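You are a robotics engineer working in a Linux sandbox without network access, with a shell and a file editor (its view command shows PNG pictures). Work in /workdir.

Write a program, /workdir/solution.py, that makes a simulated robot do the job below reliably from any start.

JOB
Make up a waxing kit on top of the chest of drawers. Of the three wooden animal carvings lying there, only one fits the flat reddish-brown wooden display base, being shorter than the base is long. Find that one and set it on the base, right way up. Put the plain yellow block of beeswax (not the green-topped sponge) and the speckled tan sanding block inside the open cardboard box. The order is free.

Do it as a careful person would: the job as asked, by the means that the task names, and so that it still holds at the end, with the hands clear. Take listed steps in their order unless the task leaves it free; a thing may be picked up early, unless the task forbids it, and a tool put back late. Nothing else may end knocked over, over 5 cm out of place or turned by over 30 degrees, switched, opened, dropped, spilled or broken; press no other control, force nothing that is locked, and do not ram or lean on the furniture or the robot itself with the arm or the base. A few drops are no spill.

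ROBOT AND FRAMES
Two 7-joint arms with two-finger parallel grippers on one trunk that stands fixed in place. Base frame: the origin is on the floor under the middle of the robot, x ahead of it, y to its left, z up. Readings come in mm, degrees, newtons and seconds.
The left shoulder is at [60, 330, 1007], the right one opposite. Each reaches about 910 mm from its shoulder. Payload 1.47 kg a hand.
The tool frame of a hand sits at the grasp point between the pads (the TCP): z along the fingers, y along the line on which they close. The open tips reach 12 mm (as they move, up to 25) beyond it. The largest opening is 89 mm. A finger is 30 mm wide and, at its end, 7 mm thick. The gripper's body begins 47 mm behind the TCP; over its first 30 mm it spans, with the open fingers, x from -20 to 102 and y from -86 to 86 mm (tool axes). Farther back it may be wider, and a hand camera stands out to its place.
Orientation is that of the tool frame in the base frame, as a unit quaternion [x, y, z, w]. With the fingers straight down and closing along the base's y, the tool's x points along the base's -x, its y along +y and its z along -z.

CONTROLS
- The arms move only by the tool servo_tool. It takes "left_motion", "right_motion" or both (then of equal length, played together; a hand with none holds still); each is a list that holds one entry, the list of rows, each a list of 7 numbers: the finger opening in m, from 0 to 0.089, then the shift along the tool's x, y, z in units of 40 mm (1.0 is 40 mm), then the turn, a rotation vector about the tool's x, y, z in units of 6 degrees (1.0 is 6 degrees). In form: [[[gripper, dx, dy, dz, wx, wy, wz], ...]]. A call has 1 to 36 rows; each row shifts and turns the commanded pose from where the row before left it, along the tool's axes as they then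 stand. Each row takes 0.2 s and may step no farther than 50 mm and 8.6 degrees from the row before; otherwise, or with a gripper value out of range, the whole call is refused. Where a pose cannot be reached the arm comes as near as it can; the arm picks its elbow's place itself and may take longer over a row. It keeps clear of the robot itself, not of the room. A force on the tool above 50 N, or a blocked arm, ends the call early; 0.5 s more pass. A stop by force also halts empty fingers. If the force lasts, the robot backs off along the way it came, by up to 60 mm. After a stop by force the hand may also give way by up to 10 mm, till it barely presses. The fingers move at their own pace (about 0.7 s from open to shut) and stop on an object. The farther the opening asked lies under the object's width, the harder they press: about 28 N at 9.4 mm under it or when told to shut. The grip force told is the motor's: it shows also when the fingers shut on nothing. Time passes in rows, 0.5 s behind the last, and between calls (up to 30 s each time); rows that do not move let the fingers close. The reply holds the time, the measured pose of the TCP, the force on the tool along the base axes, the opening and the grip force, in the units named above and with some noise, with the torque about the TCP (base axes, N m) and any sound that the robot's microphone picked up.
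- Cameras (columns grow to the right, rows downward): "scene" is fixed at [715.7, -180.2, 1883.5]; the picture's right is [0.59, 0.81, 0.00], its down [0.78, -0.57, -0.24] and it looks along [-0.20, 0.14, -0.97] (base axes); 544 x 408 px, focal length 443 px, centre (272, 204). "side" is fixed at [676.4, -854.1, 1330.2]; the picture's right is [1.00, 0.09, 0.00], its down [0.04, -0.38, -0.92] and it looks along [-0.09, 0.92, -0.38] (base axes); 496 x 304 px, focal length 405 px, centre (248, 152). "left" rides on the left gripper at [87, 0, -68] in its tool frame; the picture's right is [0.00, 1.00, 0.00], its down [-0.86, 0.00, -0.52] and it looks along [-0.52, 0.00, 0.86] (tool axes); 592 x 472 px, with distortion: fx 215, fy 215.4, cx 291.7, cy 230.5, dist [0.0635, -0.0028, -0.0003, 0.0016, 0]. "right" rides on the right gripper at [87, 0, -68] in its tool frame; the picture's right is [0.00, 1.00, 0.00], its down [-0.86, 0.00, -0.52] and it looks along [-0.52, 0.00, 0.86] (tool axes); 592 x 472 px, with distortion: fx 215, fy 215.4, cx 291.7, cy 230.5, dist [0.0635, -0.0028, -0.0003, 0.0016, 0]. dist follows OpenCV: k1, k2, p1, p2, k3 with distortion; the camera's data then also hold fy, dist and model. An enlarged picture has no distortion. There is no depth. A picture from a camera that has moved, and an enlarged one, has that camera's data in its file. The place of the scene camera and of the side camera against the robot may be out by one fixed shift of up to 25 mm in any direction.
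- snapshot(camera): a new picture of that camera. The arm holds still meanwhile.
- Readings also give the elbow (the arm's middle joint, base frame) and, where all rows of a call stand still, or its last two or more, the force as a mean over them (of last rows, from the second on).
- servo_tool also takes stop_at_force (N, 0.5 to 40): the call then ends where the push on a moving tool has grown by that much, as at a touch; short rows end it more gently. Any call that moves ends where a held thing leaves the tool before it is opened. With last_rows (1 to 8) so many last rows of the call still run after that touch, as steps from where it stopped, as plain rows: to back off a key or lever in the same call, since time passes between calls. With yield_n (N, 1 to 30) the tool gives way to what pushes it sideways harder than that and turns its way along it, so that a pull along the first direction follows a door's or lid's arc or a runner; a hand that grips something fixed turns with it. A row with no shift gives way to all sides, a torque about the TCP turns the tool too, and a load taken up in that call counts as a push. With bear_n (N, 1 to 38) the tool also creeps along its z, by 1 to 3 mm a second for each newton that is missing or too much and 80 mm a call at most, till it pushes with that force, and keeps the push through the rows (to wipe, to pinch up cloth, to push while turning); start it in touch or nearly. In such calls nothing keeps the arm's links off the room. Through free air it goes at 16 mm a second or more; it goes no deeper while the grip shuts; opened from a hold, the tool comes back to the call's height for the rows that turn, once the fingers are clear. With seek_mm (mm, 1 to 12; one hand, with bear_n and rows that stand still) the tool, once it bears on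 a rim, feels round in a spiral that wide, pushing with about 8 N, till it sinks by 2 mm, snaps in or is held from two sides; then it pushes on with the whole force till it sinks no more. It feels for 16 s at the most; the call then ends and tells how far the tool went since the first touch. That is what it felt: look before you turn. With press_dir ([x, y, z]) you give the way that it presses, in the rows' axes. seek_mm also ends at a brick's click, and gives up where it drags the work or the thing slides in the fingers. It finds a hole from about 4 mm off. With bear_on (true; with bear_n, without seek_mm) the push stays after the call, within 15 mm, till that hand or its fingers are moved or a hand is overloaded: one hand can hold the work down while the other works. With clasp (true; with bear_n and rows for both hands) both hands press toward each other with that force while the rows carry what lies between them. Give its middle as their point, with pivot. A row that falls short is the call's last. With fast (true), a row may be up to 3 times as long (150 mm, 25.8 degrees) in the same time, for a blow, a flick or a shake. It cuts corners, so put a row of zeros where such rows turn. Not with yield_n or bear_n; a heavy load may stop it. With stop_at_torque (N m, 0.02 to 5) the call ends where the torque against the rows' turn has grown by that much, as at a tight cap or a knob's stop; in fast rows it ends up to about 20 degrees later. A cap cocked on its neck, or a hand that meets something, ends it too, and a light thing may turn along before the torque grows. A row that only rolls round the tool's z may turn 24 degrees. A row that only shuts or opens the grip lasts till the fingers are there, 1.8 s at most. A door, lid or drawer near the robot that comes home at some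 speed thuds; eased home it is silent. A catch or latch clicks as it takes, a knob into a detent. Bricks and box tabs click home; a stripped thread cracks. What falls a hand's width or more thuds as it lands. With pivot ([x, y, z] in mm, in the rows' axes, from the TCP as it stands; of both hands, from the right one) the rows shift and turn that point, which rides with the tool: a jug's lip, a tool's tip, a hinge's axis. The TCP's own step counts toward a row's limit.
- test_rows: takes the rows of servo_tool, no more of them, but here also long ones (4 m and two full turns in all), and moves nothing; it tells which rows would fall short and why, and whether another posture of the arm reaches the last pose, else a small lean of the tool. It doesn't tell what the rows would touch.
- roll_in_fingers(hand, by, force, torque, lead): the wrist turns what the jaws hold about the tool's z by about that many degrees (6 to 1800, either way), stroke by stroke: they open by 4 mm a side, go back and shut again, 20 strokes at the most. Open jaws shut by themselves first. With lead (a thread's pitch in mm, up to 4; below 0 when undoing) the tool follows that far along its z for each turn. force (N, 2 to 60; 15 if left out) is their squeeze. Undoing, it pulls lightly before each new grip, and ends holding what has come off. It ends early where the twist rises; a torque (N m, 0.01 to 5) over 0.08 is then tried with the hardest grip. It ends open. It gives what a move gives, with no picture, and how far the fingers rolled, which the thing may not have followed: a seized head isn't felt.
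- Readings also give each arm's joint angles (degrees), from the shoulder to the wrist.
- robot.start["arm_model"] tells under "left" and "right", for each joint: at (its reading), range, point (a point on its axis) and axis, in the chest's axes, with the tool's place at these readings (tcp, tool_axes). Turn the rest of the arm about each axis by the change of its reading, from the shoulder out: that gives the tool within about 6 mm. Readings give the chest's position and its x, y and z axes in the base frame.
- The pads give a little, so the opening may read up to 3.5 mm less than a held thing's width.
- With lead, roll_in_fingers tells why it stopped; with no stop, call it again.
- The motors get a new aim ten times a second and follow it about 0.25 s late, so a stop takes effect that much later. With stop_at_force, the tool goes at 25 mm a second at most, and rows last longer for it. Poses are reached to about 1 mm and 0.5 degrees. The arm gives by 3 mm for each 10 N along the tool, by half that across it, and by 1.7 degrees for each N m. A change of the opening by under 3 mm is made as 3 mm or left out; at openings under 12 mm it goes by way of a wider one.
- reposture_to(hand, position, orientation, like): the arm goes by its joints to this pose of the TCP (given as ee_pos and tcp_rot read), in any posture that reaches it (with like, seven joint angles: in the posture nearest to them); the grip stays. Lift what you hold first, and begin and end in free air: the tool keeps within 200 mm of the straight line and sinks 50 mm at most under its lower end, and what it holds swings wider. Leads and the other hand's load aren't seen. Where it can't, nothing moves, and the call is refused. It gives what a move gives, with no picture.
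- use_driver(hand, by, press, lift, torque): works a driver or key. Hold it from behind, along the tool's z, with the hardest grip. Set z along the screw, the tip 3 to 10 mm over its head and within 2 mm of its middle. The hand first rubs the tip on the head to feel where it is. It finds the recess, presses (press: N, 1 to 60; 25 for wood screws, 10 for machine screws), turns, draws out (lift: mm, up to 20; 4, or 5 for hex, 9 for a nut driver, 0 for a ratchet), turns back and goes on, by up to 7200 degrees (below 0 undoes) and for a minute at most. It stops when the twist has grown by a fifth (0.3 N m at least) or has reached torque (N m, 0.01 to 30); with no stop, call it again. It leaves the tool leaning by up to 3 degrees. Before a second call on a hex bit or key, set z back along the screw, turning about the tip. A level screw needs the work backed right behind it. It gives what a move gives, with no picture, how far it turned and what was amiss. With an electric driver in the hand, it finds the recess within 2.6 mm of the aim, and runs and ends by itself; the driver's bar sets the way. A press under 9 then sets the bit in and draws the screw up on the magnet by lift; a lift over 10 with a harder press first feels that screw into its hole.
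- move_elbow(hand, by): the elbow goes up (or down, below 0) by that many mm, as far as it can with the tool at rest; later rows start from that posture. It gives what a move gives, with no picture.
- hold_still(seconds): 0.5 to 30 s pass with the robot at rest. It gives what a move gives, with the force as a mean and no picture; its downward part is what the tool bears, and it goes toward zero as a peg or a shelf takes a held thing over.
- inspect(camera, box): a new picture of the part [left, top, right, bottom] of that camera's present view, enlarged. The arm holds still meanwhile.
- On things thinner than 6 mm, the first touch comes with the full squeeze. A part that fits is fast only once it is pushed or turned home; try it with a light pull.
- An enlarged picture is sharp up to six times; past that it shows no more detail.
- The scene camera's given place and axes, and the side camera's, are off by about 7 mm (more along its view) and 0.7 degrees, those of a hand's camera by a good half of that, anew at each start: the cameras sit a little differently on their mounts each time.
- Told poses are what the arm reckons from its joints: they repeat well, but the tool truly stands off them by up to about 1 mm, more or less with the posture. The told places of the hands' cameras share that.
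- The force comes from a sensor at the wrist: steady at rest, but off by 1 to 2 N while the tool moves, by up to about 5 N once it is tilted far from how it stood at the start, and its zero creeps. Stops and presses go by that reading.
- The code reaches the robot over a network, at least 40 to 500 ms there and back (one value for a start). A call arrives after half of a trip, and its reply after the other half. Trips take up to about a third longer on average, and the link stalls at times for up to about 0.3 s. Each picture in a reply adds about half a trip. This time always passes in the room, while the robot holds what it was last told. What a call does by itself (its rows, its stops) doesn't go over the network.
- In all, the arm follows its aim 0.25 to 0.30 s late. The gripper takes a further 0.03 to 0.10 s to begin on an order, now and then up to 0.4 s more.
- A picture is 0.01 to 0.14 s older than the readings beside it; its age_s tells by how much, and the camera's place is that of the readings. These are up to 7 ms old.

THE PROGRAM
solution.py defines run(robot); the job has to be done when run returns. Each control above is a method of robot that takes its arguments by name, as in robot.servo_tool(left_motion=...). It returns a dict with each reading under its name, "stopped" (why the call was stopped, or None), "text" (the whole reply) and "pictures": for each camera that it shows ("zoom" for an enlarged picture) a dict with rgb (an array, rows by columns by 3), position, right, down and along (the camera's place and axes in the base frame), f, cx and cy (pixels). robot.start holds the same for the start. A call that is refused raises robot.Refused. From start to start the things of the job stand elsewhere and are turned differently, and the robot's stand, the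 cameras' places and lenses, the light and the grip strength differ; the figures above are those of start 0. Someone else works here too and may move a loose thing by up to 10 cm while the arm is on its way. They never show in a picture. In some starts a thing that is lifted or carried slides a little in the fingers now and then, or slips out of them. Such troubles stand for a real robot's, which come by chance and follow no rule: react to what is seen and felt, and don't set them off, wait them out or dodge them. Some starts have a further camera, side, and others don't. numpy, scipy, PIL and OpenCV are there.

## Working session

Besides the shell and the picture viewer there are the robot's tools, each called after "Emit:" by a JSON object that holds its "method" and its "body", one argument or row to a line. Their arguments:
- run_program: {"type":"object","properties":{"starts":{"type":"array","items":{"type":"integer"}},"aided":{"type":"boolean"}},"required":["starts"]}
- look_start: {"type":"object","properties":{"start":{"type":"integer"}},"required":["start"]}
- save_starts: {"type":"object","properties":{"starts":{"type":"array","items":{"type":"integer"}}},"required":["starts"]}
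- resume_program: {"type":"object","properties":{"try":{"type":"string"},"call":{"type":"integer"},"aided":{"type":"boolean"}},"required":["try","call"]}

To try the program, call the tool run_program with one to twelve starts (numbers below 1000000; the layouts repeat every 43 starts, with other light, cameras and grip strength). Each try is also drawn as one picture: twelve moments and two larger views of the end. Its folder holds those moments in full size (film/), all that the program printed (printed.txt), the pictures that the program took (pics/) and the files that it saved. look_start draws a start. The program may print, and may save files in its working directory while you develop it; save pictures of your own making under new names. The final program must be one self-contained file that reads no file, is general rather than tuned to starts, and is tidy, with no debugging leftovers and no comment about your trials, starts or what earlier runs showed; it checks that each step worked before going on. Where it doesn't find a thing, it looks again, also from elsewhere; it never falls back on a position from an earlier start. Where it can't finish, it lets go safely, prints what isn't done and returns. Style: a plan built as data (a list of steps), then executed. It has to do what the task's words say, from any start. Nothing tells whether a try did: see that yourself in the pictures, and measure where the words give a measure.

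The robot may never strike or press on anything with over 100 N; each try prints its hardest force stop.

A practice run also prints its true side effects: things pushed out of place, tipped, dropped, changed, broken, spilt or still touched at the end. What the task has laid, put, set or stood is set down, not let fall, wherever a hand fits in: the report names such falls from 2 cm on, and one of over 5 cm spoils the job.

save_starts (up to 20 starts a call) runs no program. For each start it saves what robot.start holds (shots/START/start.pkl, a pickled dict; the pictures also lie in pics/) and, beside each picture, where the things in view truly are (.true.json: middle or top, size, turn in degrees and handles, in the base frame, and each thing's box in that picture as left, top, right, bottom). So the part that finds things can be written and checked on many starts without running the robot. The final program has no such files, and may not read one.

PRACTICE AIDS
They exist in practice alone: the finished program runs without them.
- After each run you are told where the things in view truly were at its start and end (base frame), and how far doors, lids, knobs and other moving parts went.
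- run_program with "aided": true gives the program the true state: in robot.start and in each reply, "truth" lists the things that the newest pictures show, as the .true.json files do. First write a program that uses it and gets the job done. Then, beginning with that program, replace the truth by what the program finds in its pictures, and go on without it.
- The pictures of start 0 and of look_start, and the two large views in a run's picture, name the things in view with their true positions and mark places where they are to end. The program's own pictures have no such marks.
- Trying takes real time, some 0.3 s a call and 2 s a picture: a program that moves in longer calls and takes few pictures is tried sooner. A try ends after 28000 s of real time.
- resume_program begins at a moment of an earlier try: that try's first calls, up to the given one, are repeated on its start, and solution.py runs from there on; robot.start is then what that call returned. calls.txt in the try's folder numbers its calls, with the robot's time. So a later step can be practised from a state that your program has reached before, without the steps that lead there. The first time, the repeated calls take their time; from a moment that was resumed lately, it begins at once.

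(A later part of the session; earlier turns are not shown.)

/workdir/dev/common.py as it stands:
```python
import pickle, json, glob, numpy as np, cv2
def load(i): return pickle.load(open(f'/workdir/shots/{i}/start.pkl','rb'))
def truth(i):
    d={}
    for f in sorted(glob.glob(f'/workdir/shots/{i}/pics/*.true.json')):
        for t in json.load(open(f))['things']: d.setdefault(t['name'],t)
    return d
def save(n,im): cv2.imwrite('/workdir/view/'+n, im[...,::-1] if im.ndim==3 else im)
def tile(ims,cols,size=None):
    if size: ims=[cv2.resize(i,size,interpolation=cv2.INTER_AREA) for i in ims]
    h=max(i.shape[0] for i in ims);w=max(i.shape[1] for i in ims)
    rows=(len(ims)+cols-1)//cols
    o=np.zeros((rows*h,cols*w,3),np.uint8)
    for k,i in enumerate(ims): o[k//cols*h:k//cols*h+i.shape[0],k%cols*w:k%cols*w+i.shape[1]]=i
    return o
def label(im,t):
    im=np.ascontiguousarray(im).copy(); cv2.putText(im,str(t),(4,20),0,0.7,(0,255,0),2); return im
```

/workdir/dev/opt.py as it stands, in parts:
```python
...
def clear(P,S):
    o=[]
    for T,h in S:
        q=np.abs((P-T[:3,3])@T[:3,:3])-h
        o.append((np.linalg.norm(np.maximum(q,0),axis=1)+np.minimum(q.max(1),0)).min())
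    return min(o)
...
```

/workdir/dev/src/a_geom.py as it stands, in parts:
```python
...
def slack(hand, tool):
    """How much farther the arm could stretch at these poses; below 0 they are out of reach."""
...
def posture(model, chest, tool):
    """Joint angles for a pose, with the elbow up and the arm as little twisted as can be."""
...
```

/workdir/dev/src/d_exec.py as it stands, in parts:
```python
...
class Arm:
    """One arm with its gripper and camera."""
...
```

```bash
cd /workdir; for r in $(ls -d runs/* | tail -6); do echo "## $r"; grep -E "^(lowered|loading|trouble|grip 0|refused)" $r/debug.txt | cut -c1-100 | tr '\n' ';'; echo; done
```

```text
## runs/011_start1
grip 0 44.8;lowered [-0.  -0.7  1.1];loading [ 760. -190.] -36 7 ('sand', array([565.,  55.]));grip 0 62.0;lowered [-0.6 -0.3 -1.2];loading [ 760. -190.] -36 7 None;grip 0 3.2;grip 0 62.4;lowered [0.5 0.6 1.1];grip 0 50.0;trouble the right arm fell short by 58 mm and 25 degrees;
## runs/011_start20
grip 0 45.5;lowered [ 1.  -1.1  0.2];loading [714. -79.] 96 11 ('wax', array([ 605., -321.]));grip 0 50.4;lowered [-0.4  0.7 -0.8];loading [714. -79.] 96 11 None;grip 0 3.1;trouble the fingers met something on the way to the sanding block;grip 0 61.9;trouble the right arm fell short by 42 mm and 14 degrees;
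## runs/011_start31
grip 0 44.8;lowered [ 0.4 -0.2  0.6];loading [ 763. -201.] -119 6 ('wax', array([588., -68.]));trouble the fingers met something on the way to the beeswax;loading [ 751. -153.] -119 7 None;grip 0 3.1;grip 0 61.9;trouble the right arm fell short by 29 mm and 10 degrees;
## runs/011_start47
grip 0 43.2;trouble the carving that fits the base slipped out of the fingers;grip 0 46.1;lowered [ 0.3  1.5 -0.2];loading [ 757. -220.] -61 4 None;grip 0 3.2;grip 0 62.1;lowered [ 0.5 -0.2  5.5];grip 0 49.9;lowered [ 0.2 -0.3  5.7];grip 0 3.5;
## runs/011_start6
grip 0 46.1;lowered [ 1.  -0.3  0.3];trouble the box cannot be brought within reach;trouble the box cannot be brought within reach;trouble the box cannot be brought within reach;
## runs/011_start9
trouble the carving that fits the base is not where it was;grip 0 46.1;lowered [ 1.6  0.7 -1. ];trouble the box cannot be brought within reach;trouble the box cannot be brought within reach;trouble the box cannot be brought within reach;
```

```bash
cd /workdir; for r in 1 20 31; do tail -7 runs/011_start$r/debug.txt | cut -c1-150; tail -5 runs/011_start$r/calls.txt; done; cat > dev/src/r1.py <<'EOF'

def DEBUG(*a): print(*a)
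def camera_mount(p, w): return None
def run(robot):
    arm = Arm(robot, 'right'); arm.order = 0
    print(robot.start['text'])
    print(slack('right', arm.at), posture(robot.start['arm_model']['right'], np.array(robot.start['chest position']), arm.at) if 'arm_model' in robot.start else None)
EOF
cd dev/src; cat a_geom.py c_plan.py d_exec.py r1.py > /workdir/solution.py
```

```text
move right [ 538. -365.  936.] [0.5 0.2] 68.0 None
move right [ 542. -380.  893.] [0.6 0.3] 68.0 None
grip 0 50.0
move right [ 537. -360.  949.] [0.8 0.1] 50.0 None
move right [ 658. -239. 1062.] [0.7 0.3] 50.0 None
move right [ 741. -225. 1018.] [57.9 25.1] 50.0 None
trouble the right arm fell short by 58 mm and 25 degrees
114 214.5 s servo_tool
115 222.1 s servo_tool
116 223.4 s hold_still
117 223.6 s snapshot
118 227.0 s servo_tool
move right [ 811. -275.  940.] [1.1 0.2] 80.1 None
move right [ 823. -271.  898.] [0.8 0.2] 80.1 None
grip 0 61.9
move right [ 808. -276.  956.] [0.5 0.1] 61.9 None
move right [ 712. -118. 1065.] [0.4 0.5] 61.9 None
move right [ 711. -118. 1037.] [42.2 13.8] 61.9 None
trouble the right arm fell short by 42 mm and 14 degrees
99 161.8 s servo_tool
100 168.4 s servo_tool
101 169.5 s hold_still
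102 169.5 s snapshot
103 171.1 s servo_tool
move right [ 689. -419.  941.] [0.8 0.1] 80.1 None
move right [ 689. -430.  897.] [0.3 0.4] 80.1 None
grip 0 61.9
move right [ 689. -415.  954.] [0.7 0.1] 61.9 None
move right [ 579. -216. 1066.] [1.2 0.3] 61.9 None
move right [ 701. -191. 1007.] [29.  10.4] 61.9 None
trouble the right arm fell short by 29 mm and 10 degrees
85 135.5 s servo_tool
86 142.0 s servo_tool
87 143.2 s hold_still
88 143.4 s snapshot
89 146.9 s servo_tool
```

View /workdir/runs/011_start31/film.png

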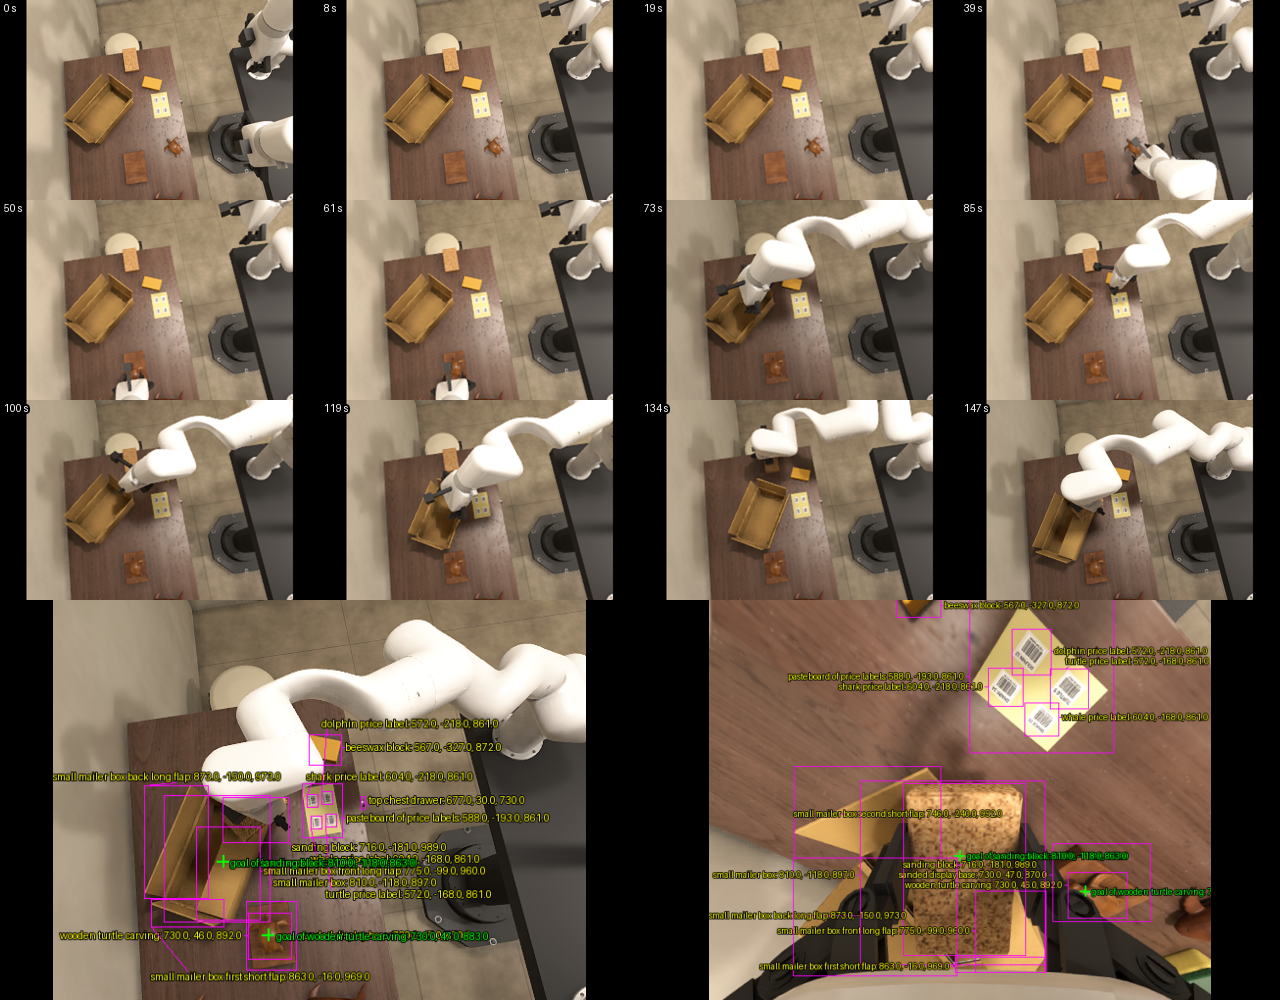

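```bash
cd /workdir/dev; cat > data.py <<'EOF'
import sys,glob,pickle,json,numpy as np,cv2,types
from common import *
def module(*parts):
    m=types.ModuleType('m'); sys.modules['m']=m
    src=''.join(open(f'/workdir/dev/src/{p}.py').read() for p in parts)
    open('/tmp/m.py','w').write(src)
    m.DEBUG=lambda *a:None
    exec(compile(src,'/tmp/m.py','exec'),m.__dict__); return m
NAMES={'wooden turtle carving':'carving','sanded display base':'base','beeswax block':'wax','sanding block':'sand','small mailer box':'box','pasteboard of price labels':'card','wooden stock whale carving':'whale','wooden reef shark carving':'shark','dish sponge':'sponge','wooden stock dolphin carving':'dolphin'}
def tr(truth):
    o={}
    for t in truth:
        n=NAMES.get(t['name'])
        if n and n not in o:
            c=t.get('centre',t.get('top')); s=t.get('size',[0,0,0])
            o[n]=dict(xy=np.array(c[:2]),z=c[2],yaw=t.get('yaw',0)+90*(n=='base'),tilt=t.get('tilt',0),foot=t.get('foot_top_z',[860])[0])
    return o
def runs():
    for f in sorted(glob.glob('/workdir/runs/*/data.pkl')):
        if f.split('/')[-2][:3] in('008','009'): continue
        yield f.split('/')[-2],pickle.load(open(f,'rb'))
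EOF
cat > col.py <<'EOF'
from data import *
import collections
def proj(p,P):
    d=P-p['position']; x=d@p['right']/(d@p['along']); y=d@p['down']/(d@p['along'])
    if 'dist' in p:
        r=x*x+y*y;k=1+p['dist'][0]*r+p['dist'][1]*r*r;x=x*k;y=y*k
    return np.array([p['cx']+p['f']*x,p['cy']+p['f']*y]) if d@p['along']>0 else np.array([-1,-1])
S=collections.defaultdict(list)
def do(p,t,tag):
    im=cv2.GaussianBlur(p['rgb'].astype(np.float32),(0,0),1.5)+4; L=np.log(im)
    F=np.dstack([L[...,0]-L[...,1],L[...,1]-L[...,2],L[...,1]])
    if not('base' in t and 'box' in t): return
    c=(t['base']['xy']+t['box']['xy'])/2-[80,0]
    U=np.array([proj(p,np.array([c[0]+x,c[1]+y,860])) for x in range(-160,160,10) for y in range(-300,300,10)]).astype(int)
    U=U[(U[:,0]>0)&(U[:,1]>0)&(U[:,0]<im.shape[1])&(U[:,1]<(280 if 'dist' in p else im.shape[0]))]
    if len(U)<500:return
    ref=np.median(F[U[:,1],U[:,0]],0); S['table'].append(ref)
    for n,o in t.items():
        if n=='box' and 'dist' in p and np.linalg.norm(p['position'][:2]-o['xy'])>120: continue
        if o['z']>930: continue
        u=proj(p,np.r_[o['xy'],2*o['z']-o['foot']-(8 if n in('carving','whale','shark','dolphin') else 0) if n not in('box','sponge') else o['z']]).astype(int)
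        if 20<u[0]<im.shape[1]-20 and 20<u[1]<(270 if 'dist' in p else im.shape[0]-10):
            inbox=n in('wax','sand') and np.linalg.norm(o['xy']-t['box']['xy'])<70
            S[n+'_in'*int(inbox)].append(np.median(F[u[1]-3:u[1]+4,u[0]-3:u[0]+4].reshape(-1,3),0)-ref)
for mode in('scene','hand'):
    S.clear()
    if mode=='scene':
        for i in range(60): do(load(i)['pictures']['scene'],tr(truth(i).values()),i)
    else:
        for r,d in runs():
            for e in d['data'][1:]: do(e['pic'],tr(e['truth']),r)
    print(mode)
    for n,v in S.items():
        v=np.array(v); print('%-9s %3d'%(n,len(v)),*[np.round(np.percentile(v[:,k],[0,10,50,90,100]),2) for k in range(3)])
EOF
python3 col.py
```

```text
scene
table      60 [0.14 0.18 0.23 0.28 0.3 ] [0.03 0.12 0.17 0.21 0.23] [4.1  4.47 4.66 4.8  5.01]
carving    60 [-0.01  0.06  0.16  0.22  0.25] [-0.    0.09  0.28  0.43  0.5 ] [-0.35 -0.31 -0.11  0.17  0.27]
base       60 [0.14 0.16 0.18 0.2  0.23] [0.22 0.24 0.27 0.29 0.33] [-0.4  -0.17 -0.07  0.02  0.08]
wax        60 [-0.27 -0.09 -0.01  0.05  0.08] [0.35 0.4  0.53 0.75 0.91] [-0.25  0.36  0.61  0.71  0.87]
box        60 [-0.05 -0.02  0.    0.04  0.07] [0.31 0.34 0.36 0.39 0.43] [-0.01  0.18  0.32  0.39  0.54]
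sand       60 [-0.21 -0.05  0.01  0.04  0.06] [0.15 0.18 0.22 0.26 0.28] [0.26 0.38 0.53 0.61 0.72]
card       39 [-0.27 -0.24 -0.21 -0.17 -0.13] [-0.13 -0.06  0.1   0.18  0.22] [0.55 0.64 0.82 0.99 1.05]
whale       9 [-0.2   0.02  0.12  0.22  0.25] [-0.1  -0.02  0.07  0.17  0.24] [-0.8  -0.62 -0.08  0.07  0.48]
hand
table     120 [0.21 0.23 0.26 0.31 0.38] [0.12 0.14 0.25 0.53 0.59] [4.31 4.49 4.65 4.82 4.93]
base       89 [-0.04  0.01  0.12  0.16  0.27] [-0.26 -0.18  0.25  0.3   0.44] [-0.57 -0.11  0.12  0.34  0.45]
wax        47 [-0.25 -0.16 -0.05  0.04  0.08] [0.28 0.36 0.61 0.87 1.03] [0.06 0.21 0.67 0.74 0.78]
whale      22 [0.09 0.1  0.24 0.28 0.3 ] [0.04 0.05 0.23 0.3  0.36] [-0.88 -0.8  -0.27  0.    0.12]
sponge     15 [-0.79 -0.78 -0.7  -0.67 -0.66] [0.15 0.17 0.2  0.26 0.27] [-0.24 -0.14 -0.05  0.07  0.1 ]
shark      25 [-0.02  0.    0.09  0.21  0.23] [-0.16  0.    0.08  0.33  0.38] [-0.58 -0.43 -0.27 -0.09 -0.  ]
sand       27 [-0.18 -0.09 -0.03  0.02  0.05] [-0.14 -0.09  0.16  0.22  0.24] [0.03 0.2  0.58 0.66 0.69]
card       43 [-0.32 -0.29 -0.25 -0.21  0.1 ] [-0.26 -0.16  0.01  0.1   0.26] [-0.37  0.67  0.83  0.91  0.95]
carving    64 [-0.    0.04  0.14  0.18  0.19] [-0.08  0.02  0.2   0.38  0.41] [-0.3  -0.07  0.11  0.27  0.37]
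box        28 [0.02 0.04 0.08 0.1  0.11] [-0.01  0.04  0.27  0.33  0.85] [-0.42 -0.39 -0.31 -0.01  0.03]
sand_in    13 [-0.05 -0.02  0.09  0.1   0.11] [-0.14  0.02  0.12  0.26  0.34] [-0.3  -0.29 -0.18  0.52  0.59]
wax_in      6 [-0.04 -0.03  0.03  0.07  0.1 ] [0.3  0.38 0.48 0.66 0.78] [0.09 0.18 0.37 0.63 0.74]
```

```bash
cd /workdir/dev; cat > vis.py <<'EOF'
from data import *
R=dict(runs()); ims=[]
for r,i in(('011_start20',1),('011_start31',2),('011_start47',5),('011_start47',-6),('011_start1',4)):
    p=R[r]['data'][i]['pic']; im=cv2.GaussianBlur(p['rgb'].astype(np.float32),(0,0),1.0); L=np.log(im+4)
    a=L[...,0]-L[...,1]; b=L[...,1]-L[...,2]
    ims+=[p['rgb'],cv2.applyColorMap(np.clip((a+.1)*255/.8,0,255).astype(np.uint8),cv2.COLORMAP_TURBO)[...,::-1],cv2.applyColorMap(np.clip((b+.1)*255/1.1,0,255).astype(np.uint8),cv2.COLORMAP_TURBO)[...,::-1]]
save('g.png',tile(ims,3,(500,398)))
EOF
python3 vis.py
```

```text
(no output)
```

View /workdir/view/g.png

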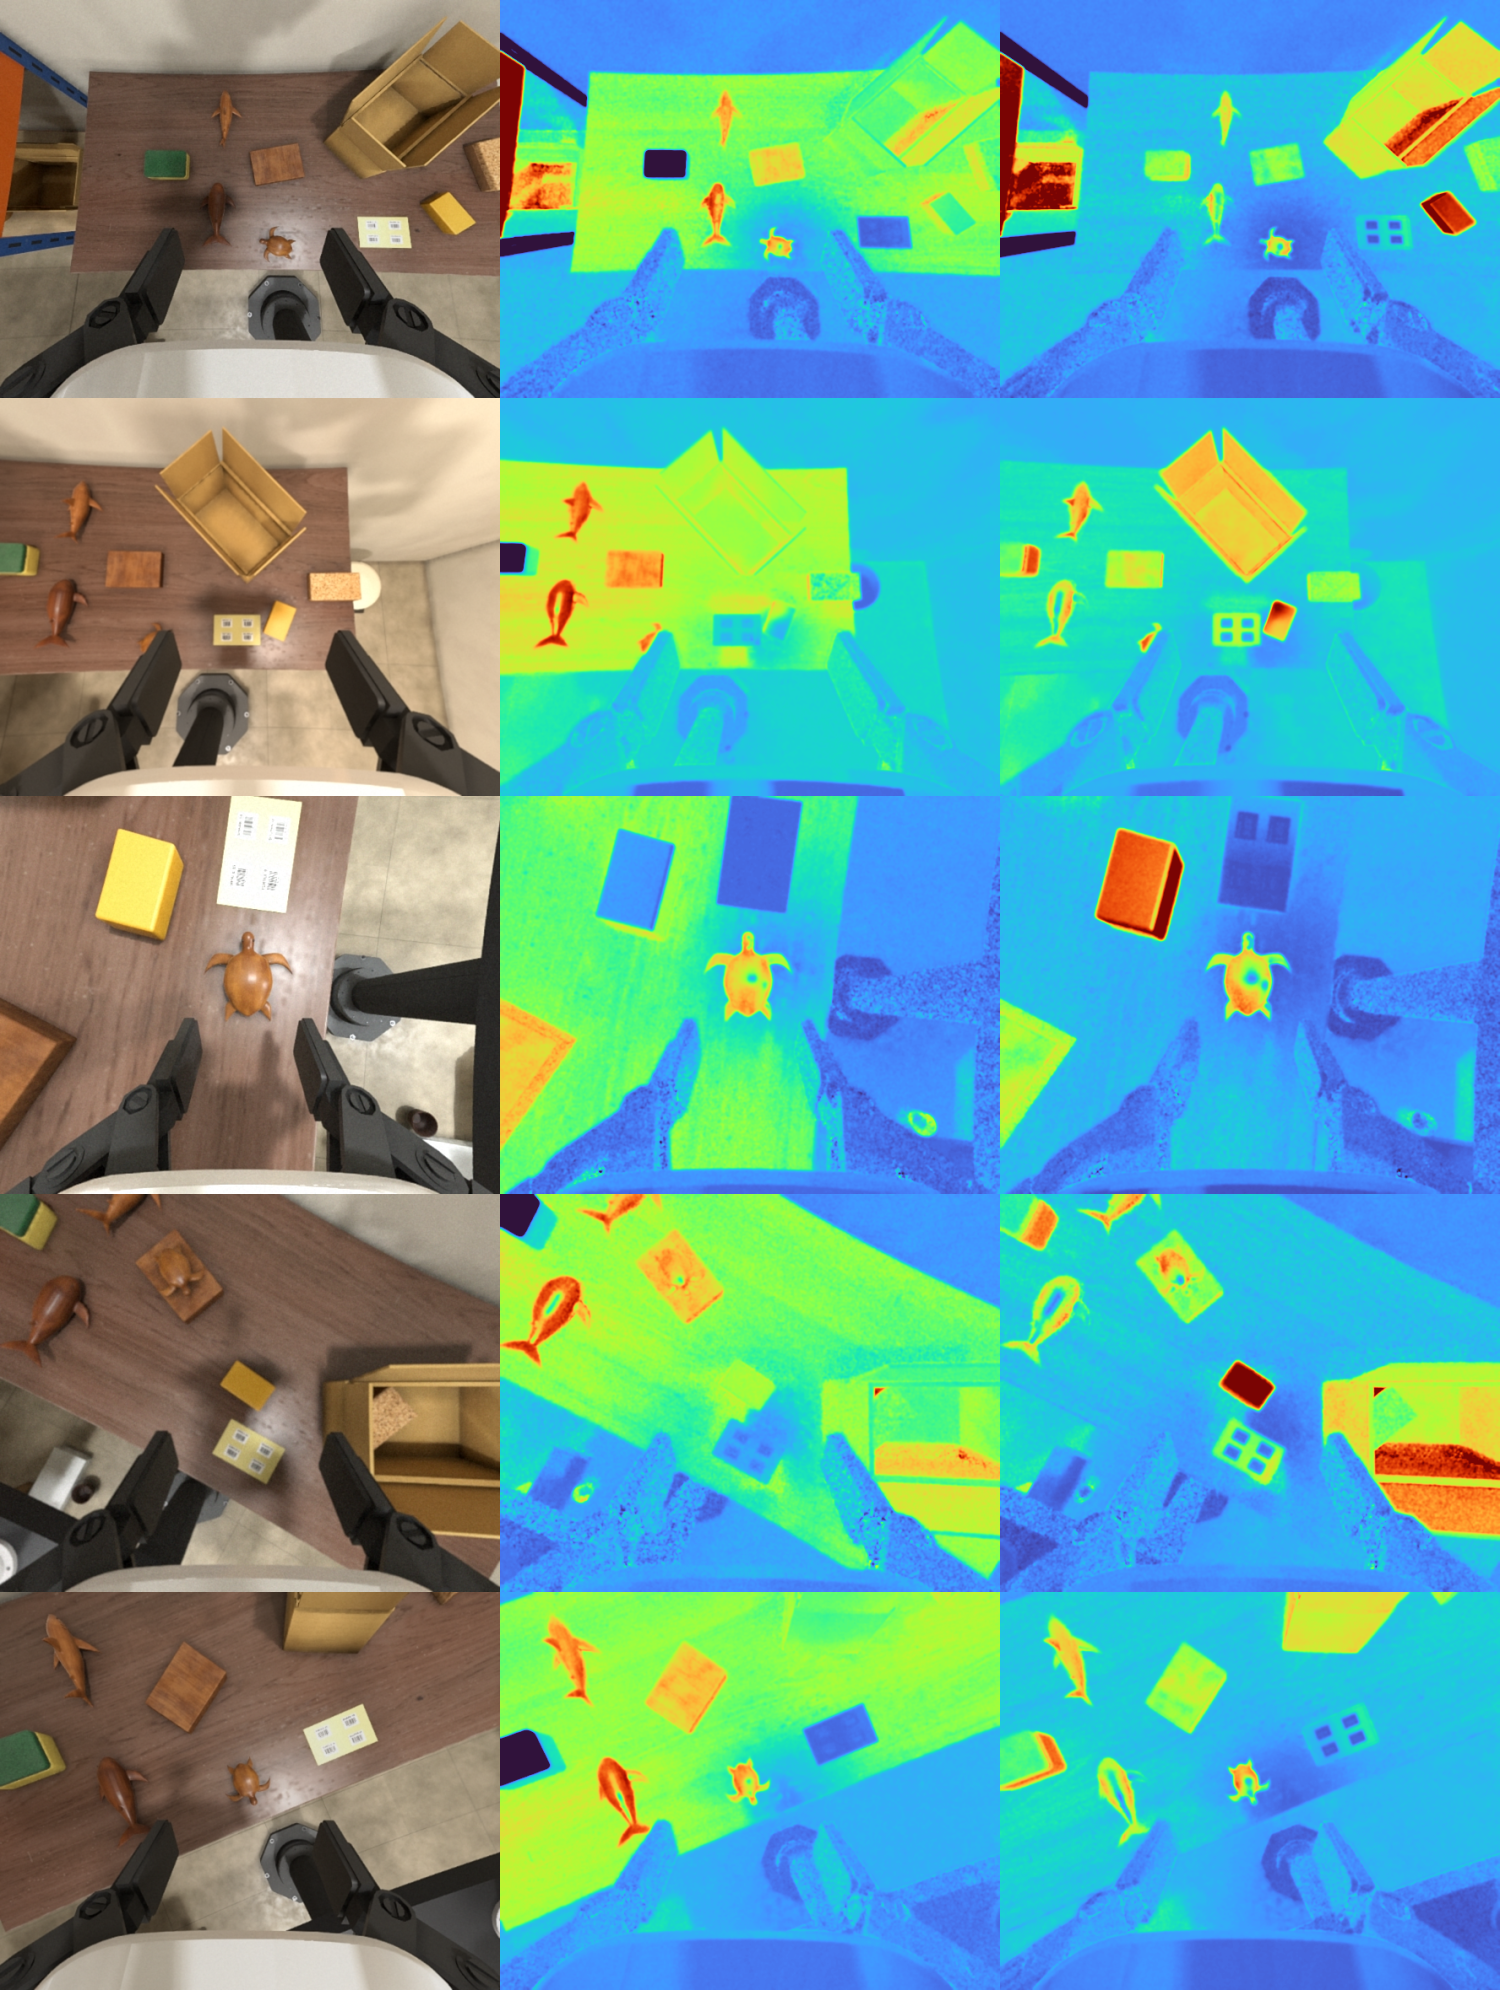

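```bash
cd /workdir/dev; cat > vis.py <<'EOF'
from data import *
R=dict(runs()); ims=[]
def last(r,n,k=-1): return [e for e in R[r]['data'] if e['name']==n and not e['load'] and e['at'][2,3]>1070][k]
for e in(last('010_start0','box'),last('011_start47','box'),last('011_start1','box'),last('010_start0','base'),last('011_start31','base'),last('011_start20','base')):
    p=e['pic']; c=p['rgb'][110:310,170:420] if e['name']=='box' else p['rgb'][180:280,230:355]
    im=cv2.GaussianBlur(c.astype(np.float32),(0,0),.8); L=np.log(im+4)
    a=L[...,0]-L[...,1]; b=L[...,1]-L[...,2]; a-=np.median(a); b-=np.median(b)
    g=np.hypot(cv2.Sobel(L,-1,1,0),cv2.Sobel(L,-1,0,1)).mean(2)/8
    ims+=[c]+[cv2.applyColorMap(np.clip(x*255,0,255).astype(np.uint8),cv2.COLORMAP_TURBO)[...,::-1] for x in(a/.3+.5,b/.7+.5,g/.15)]
save('g.png',tile([cv2.resize(i,(375,300),interpolation=cv2.INTER_CUBIC) for i in ims],4))
EOF
python3 vis.py
```

```text
(no output)
```

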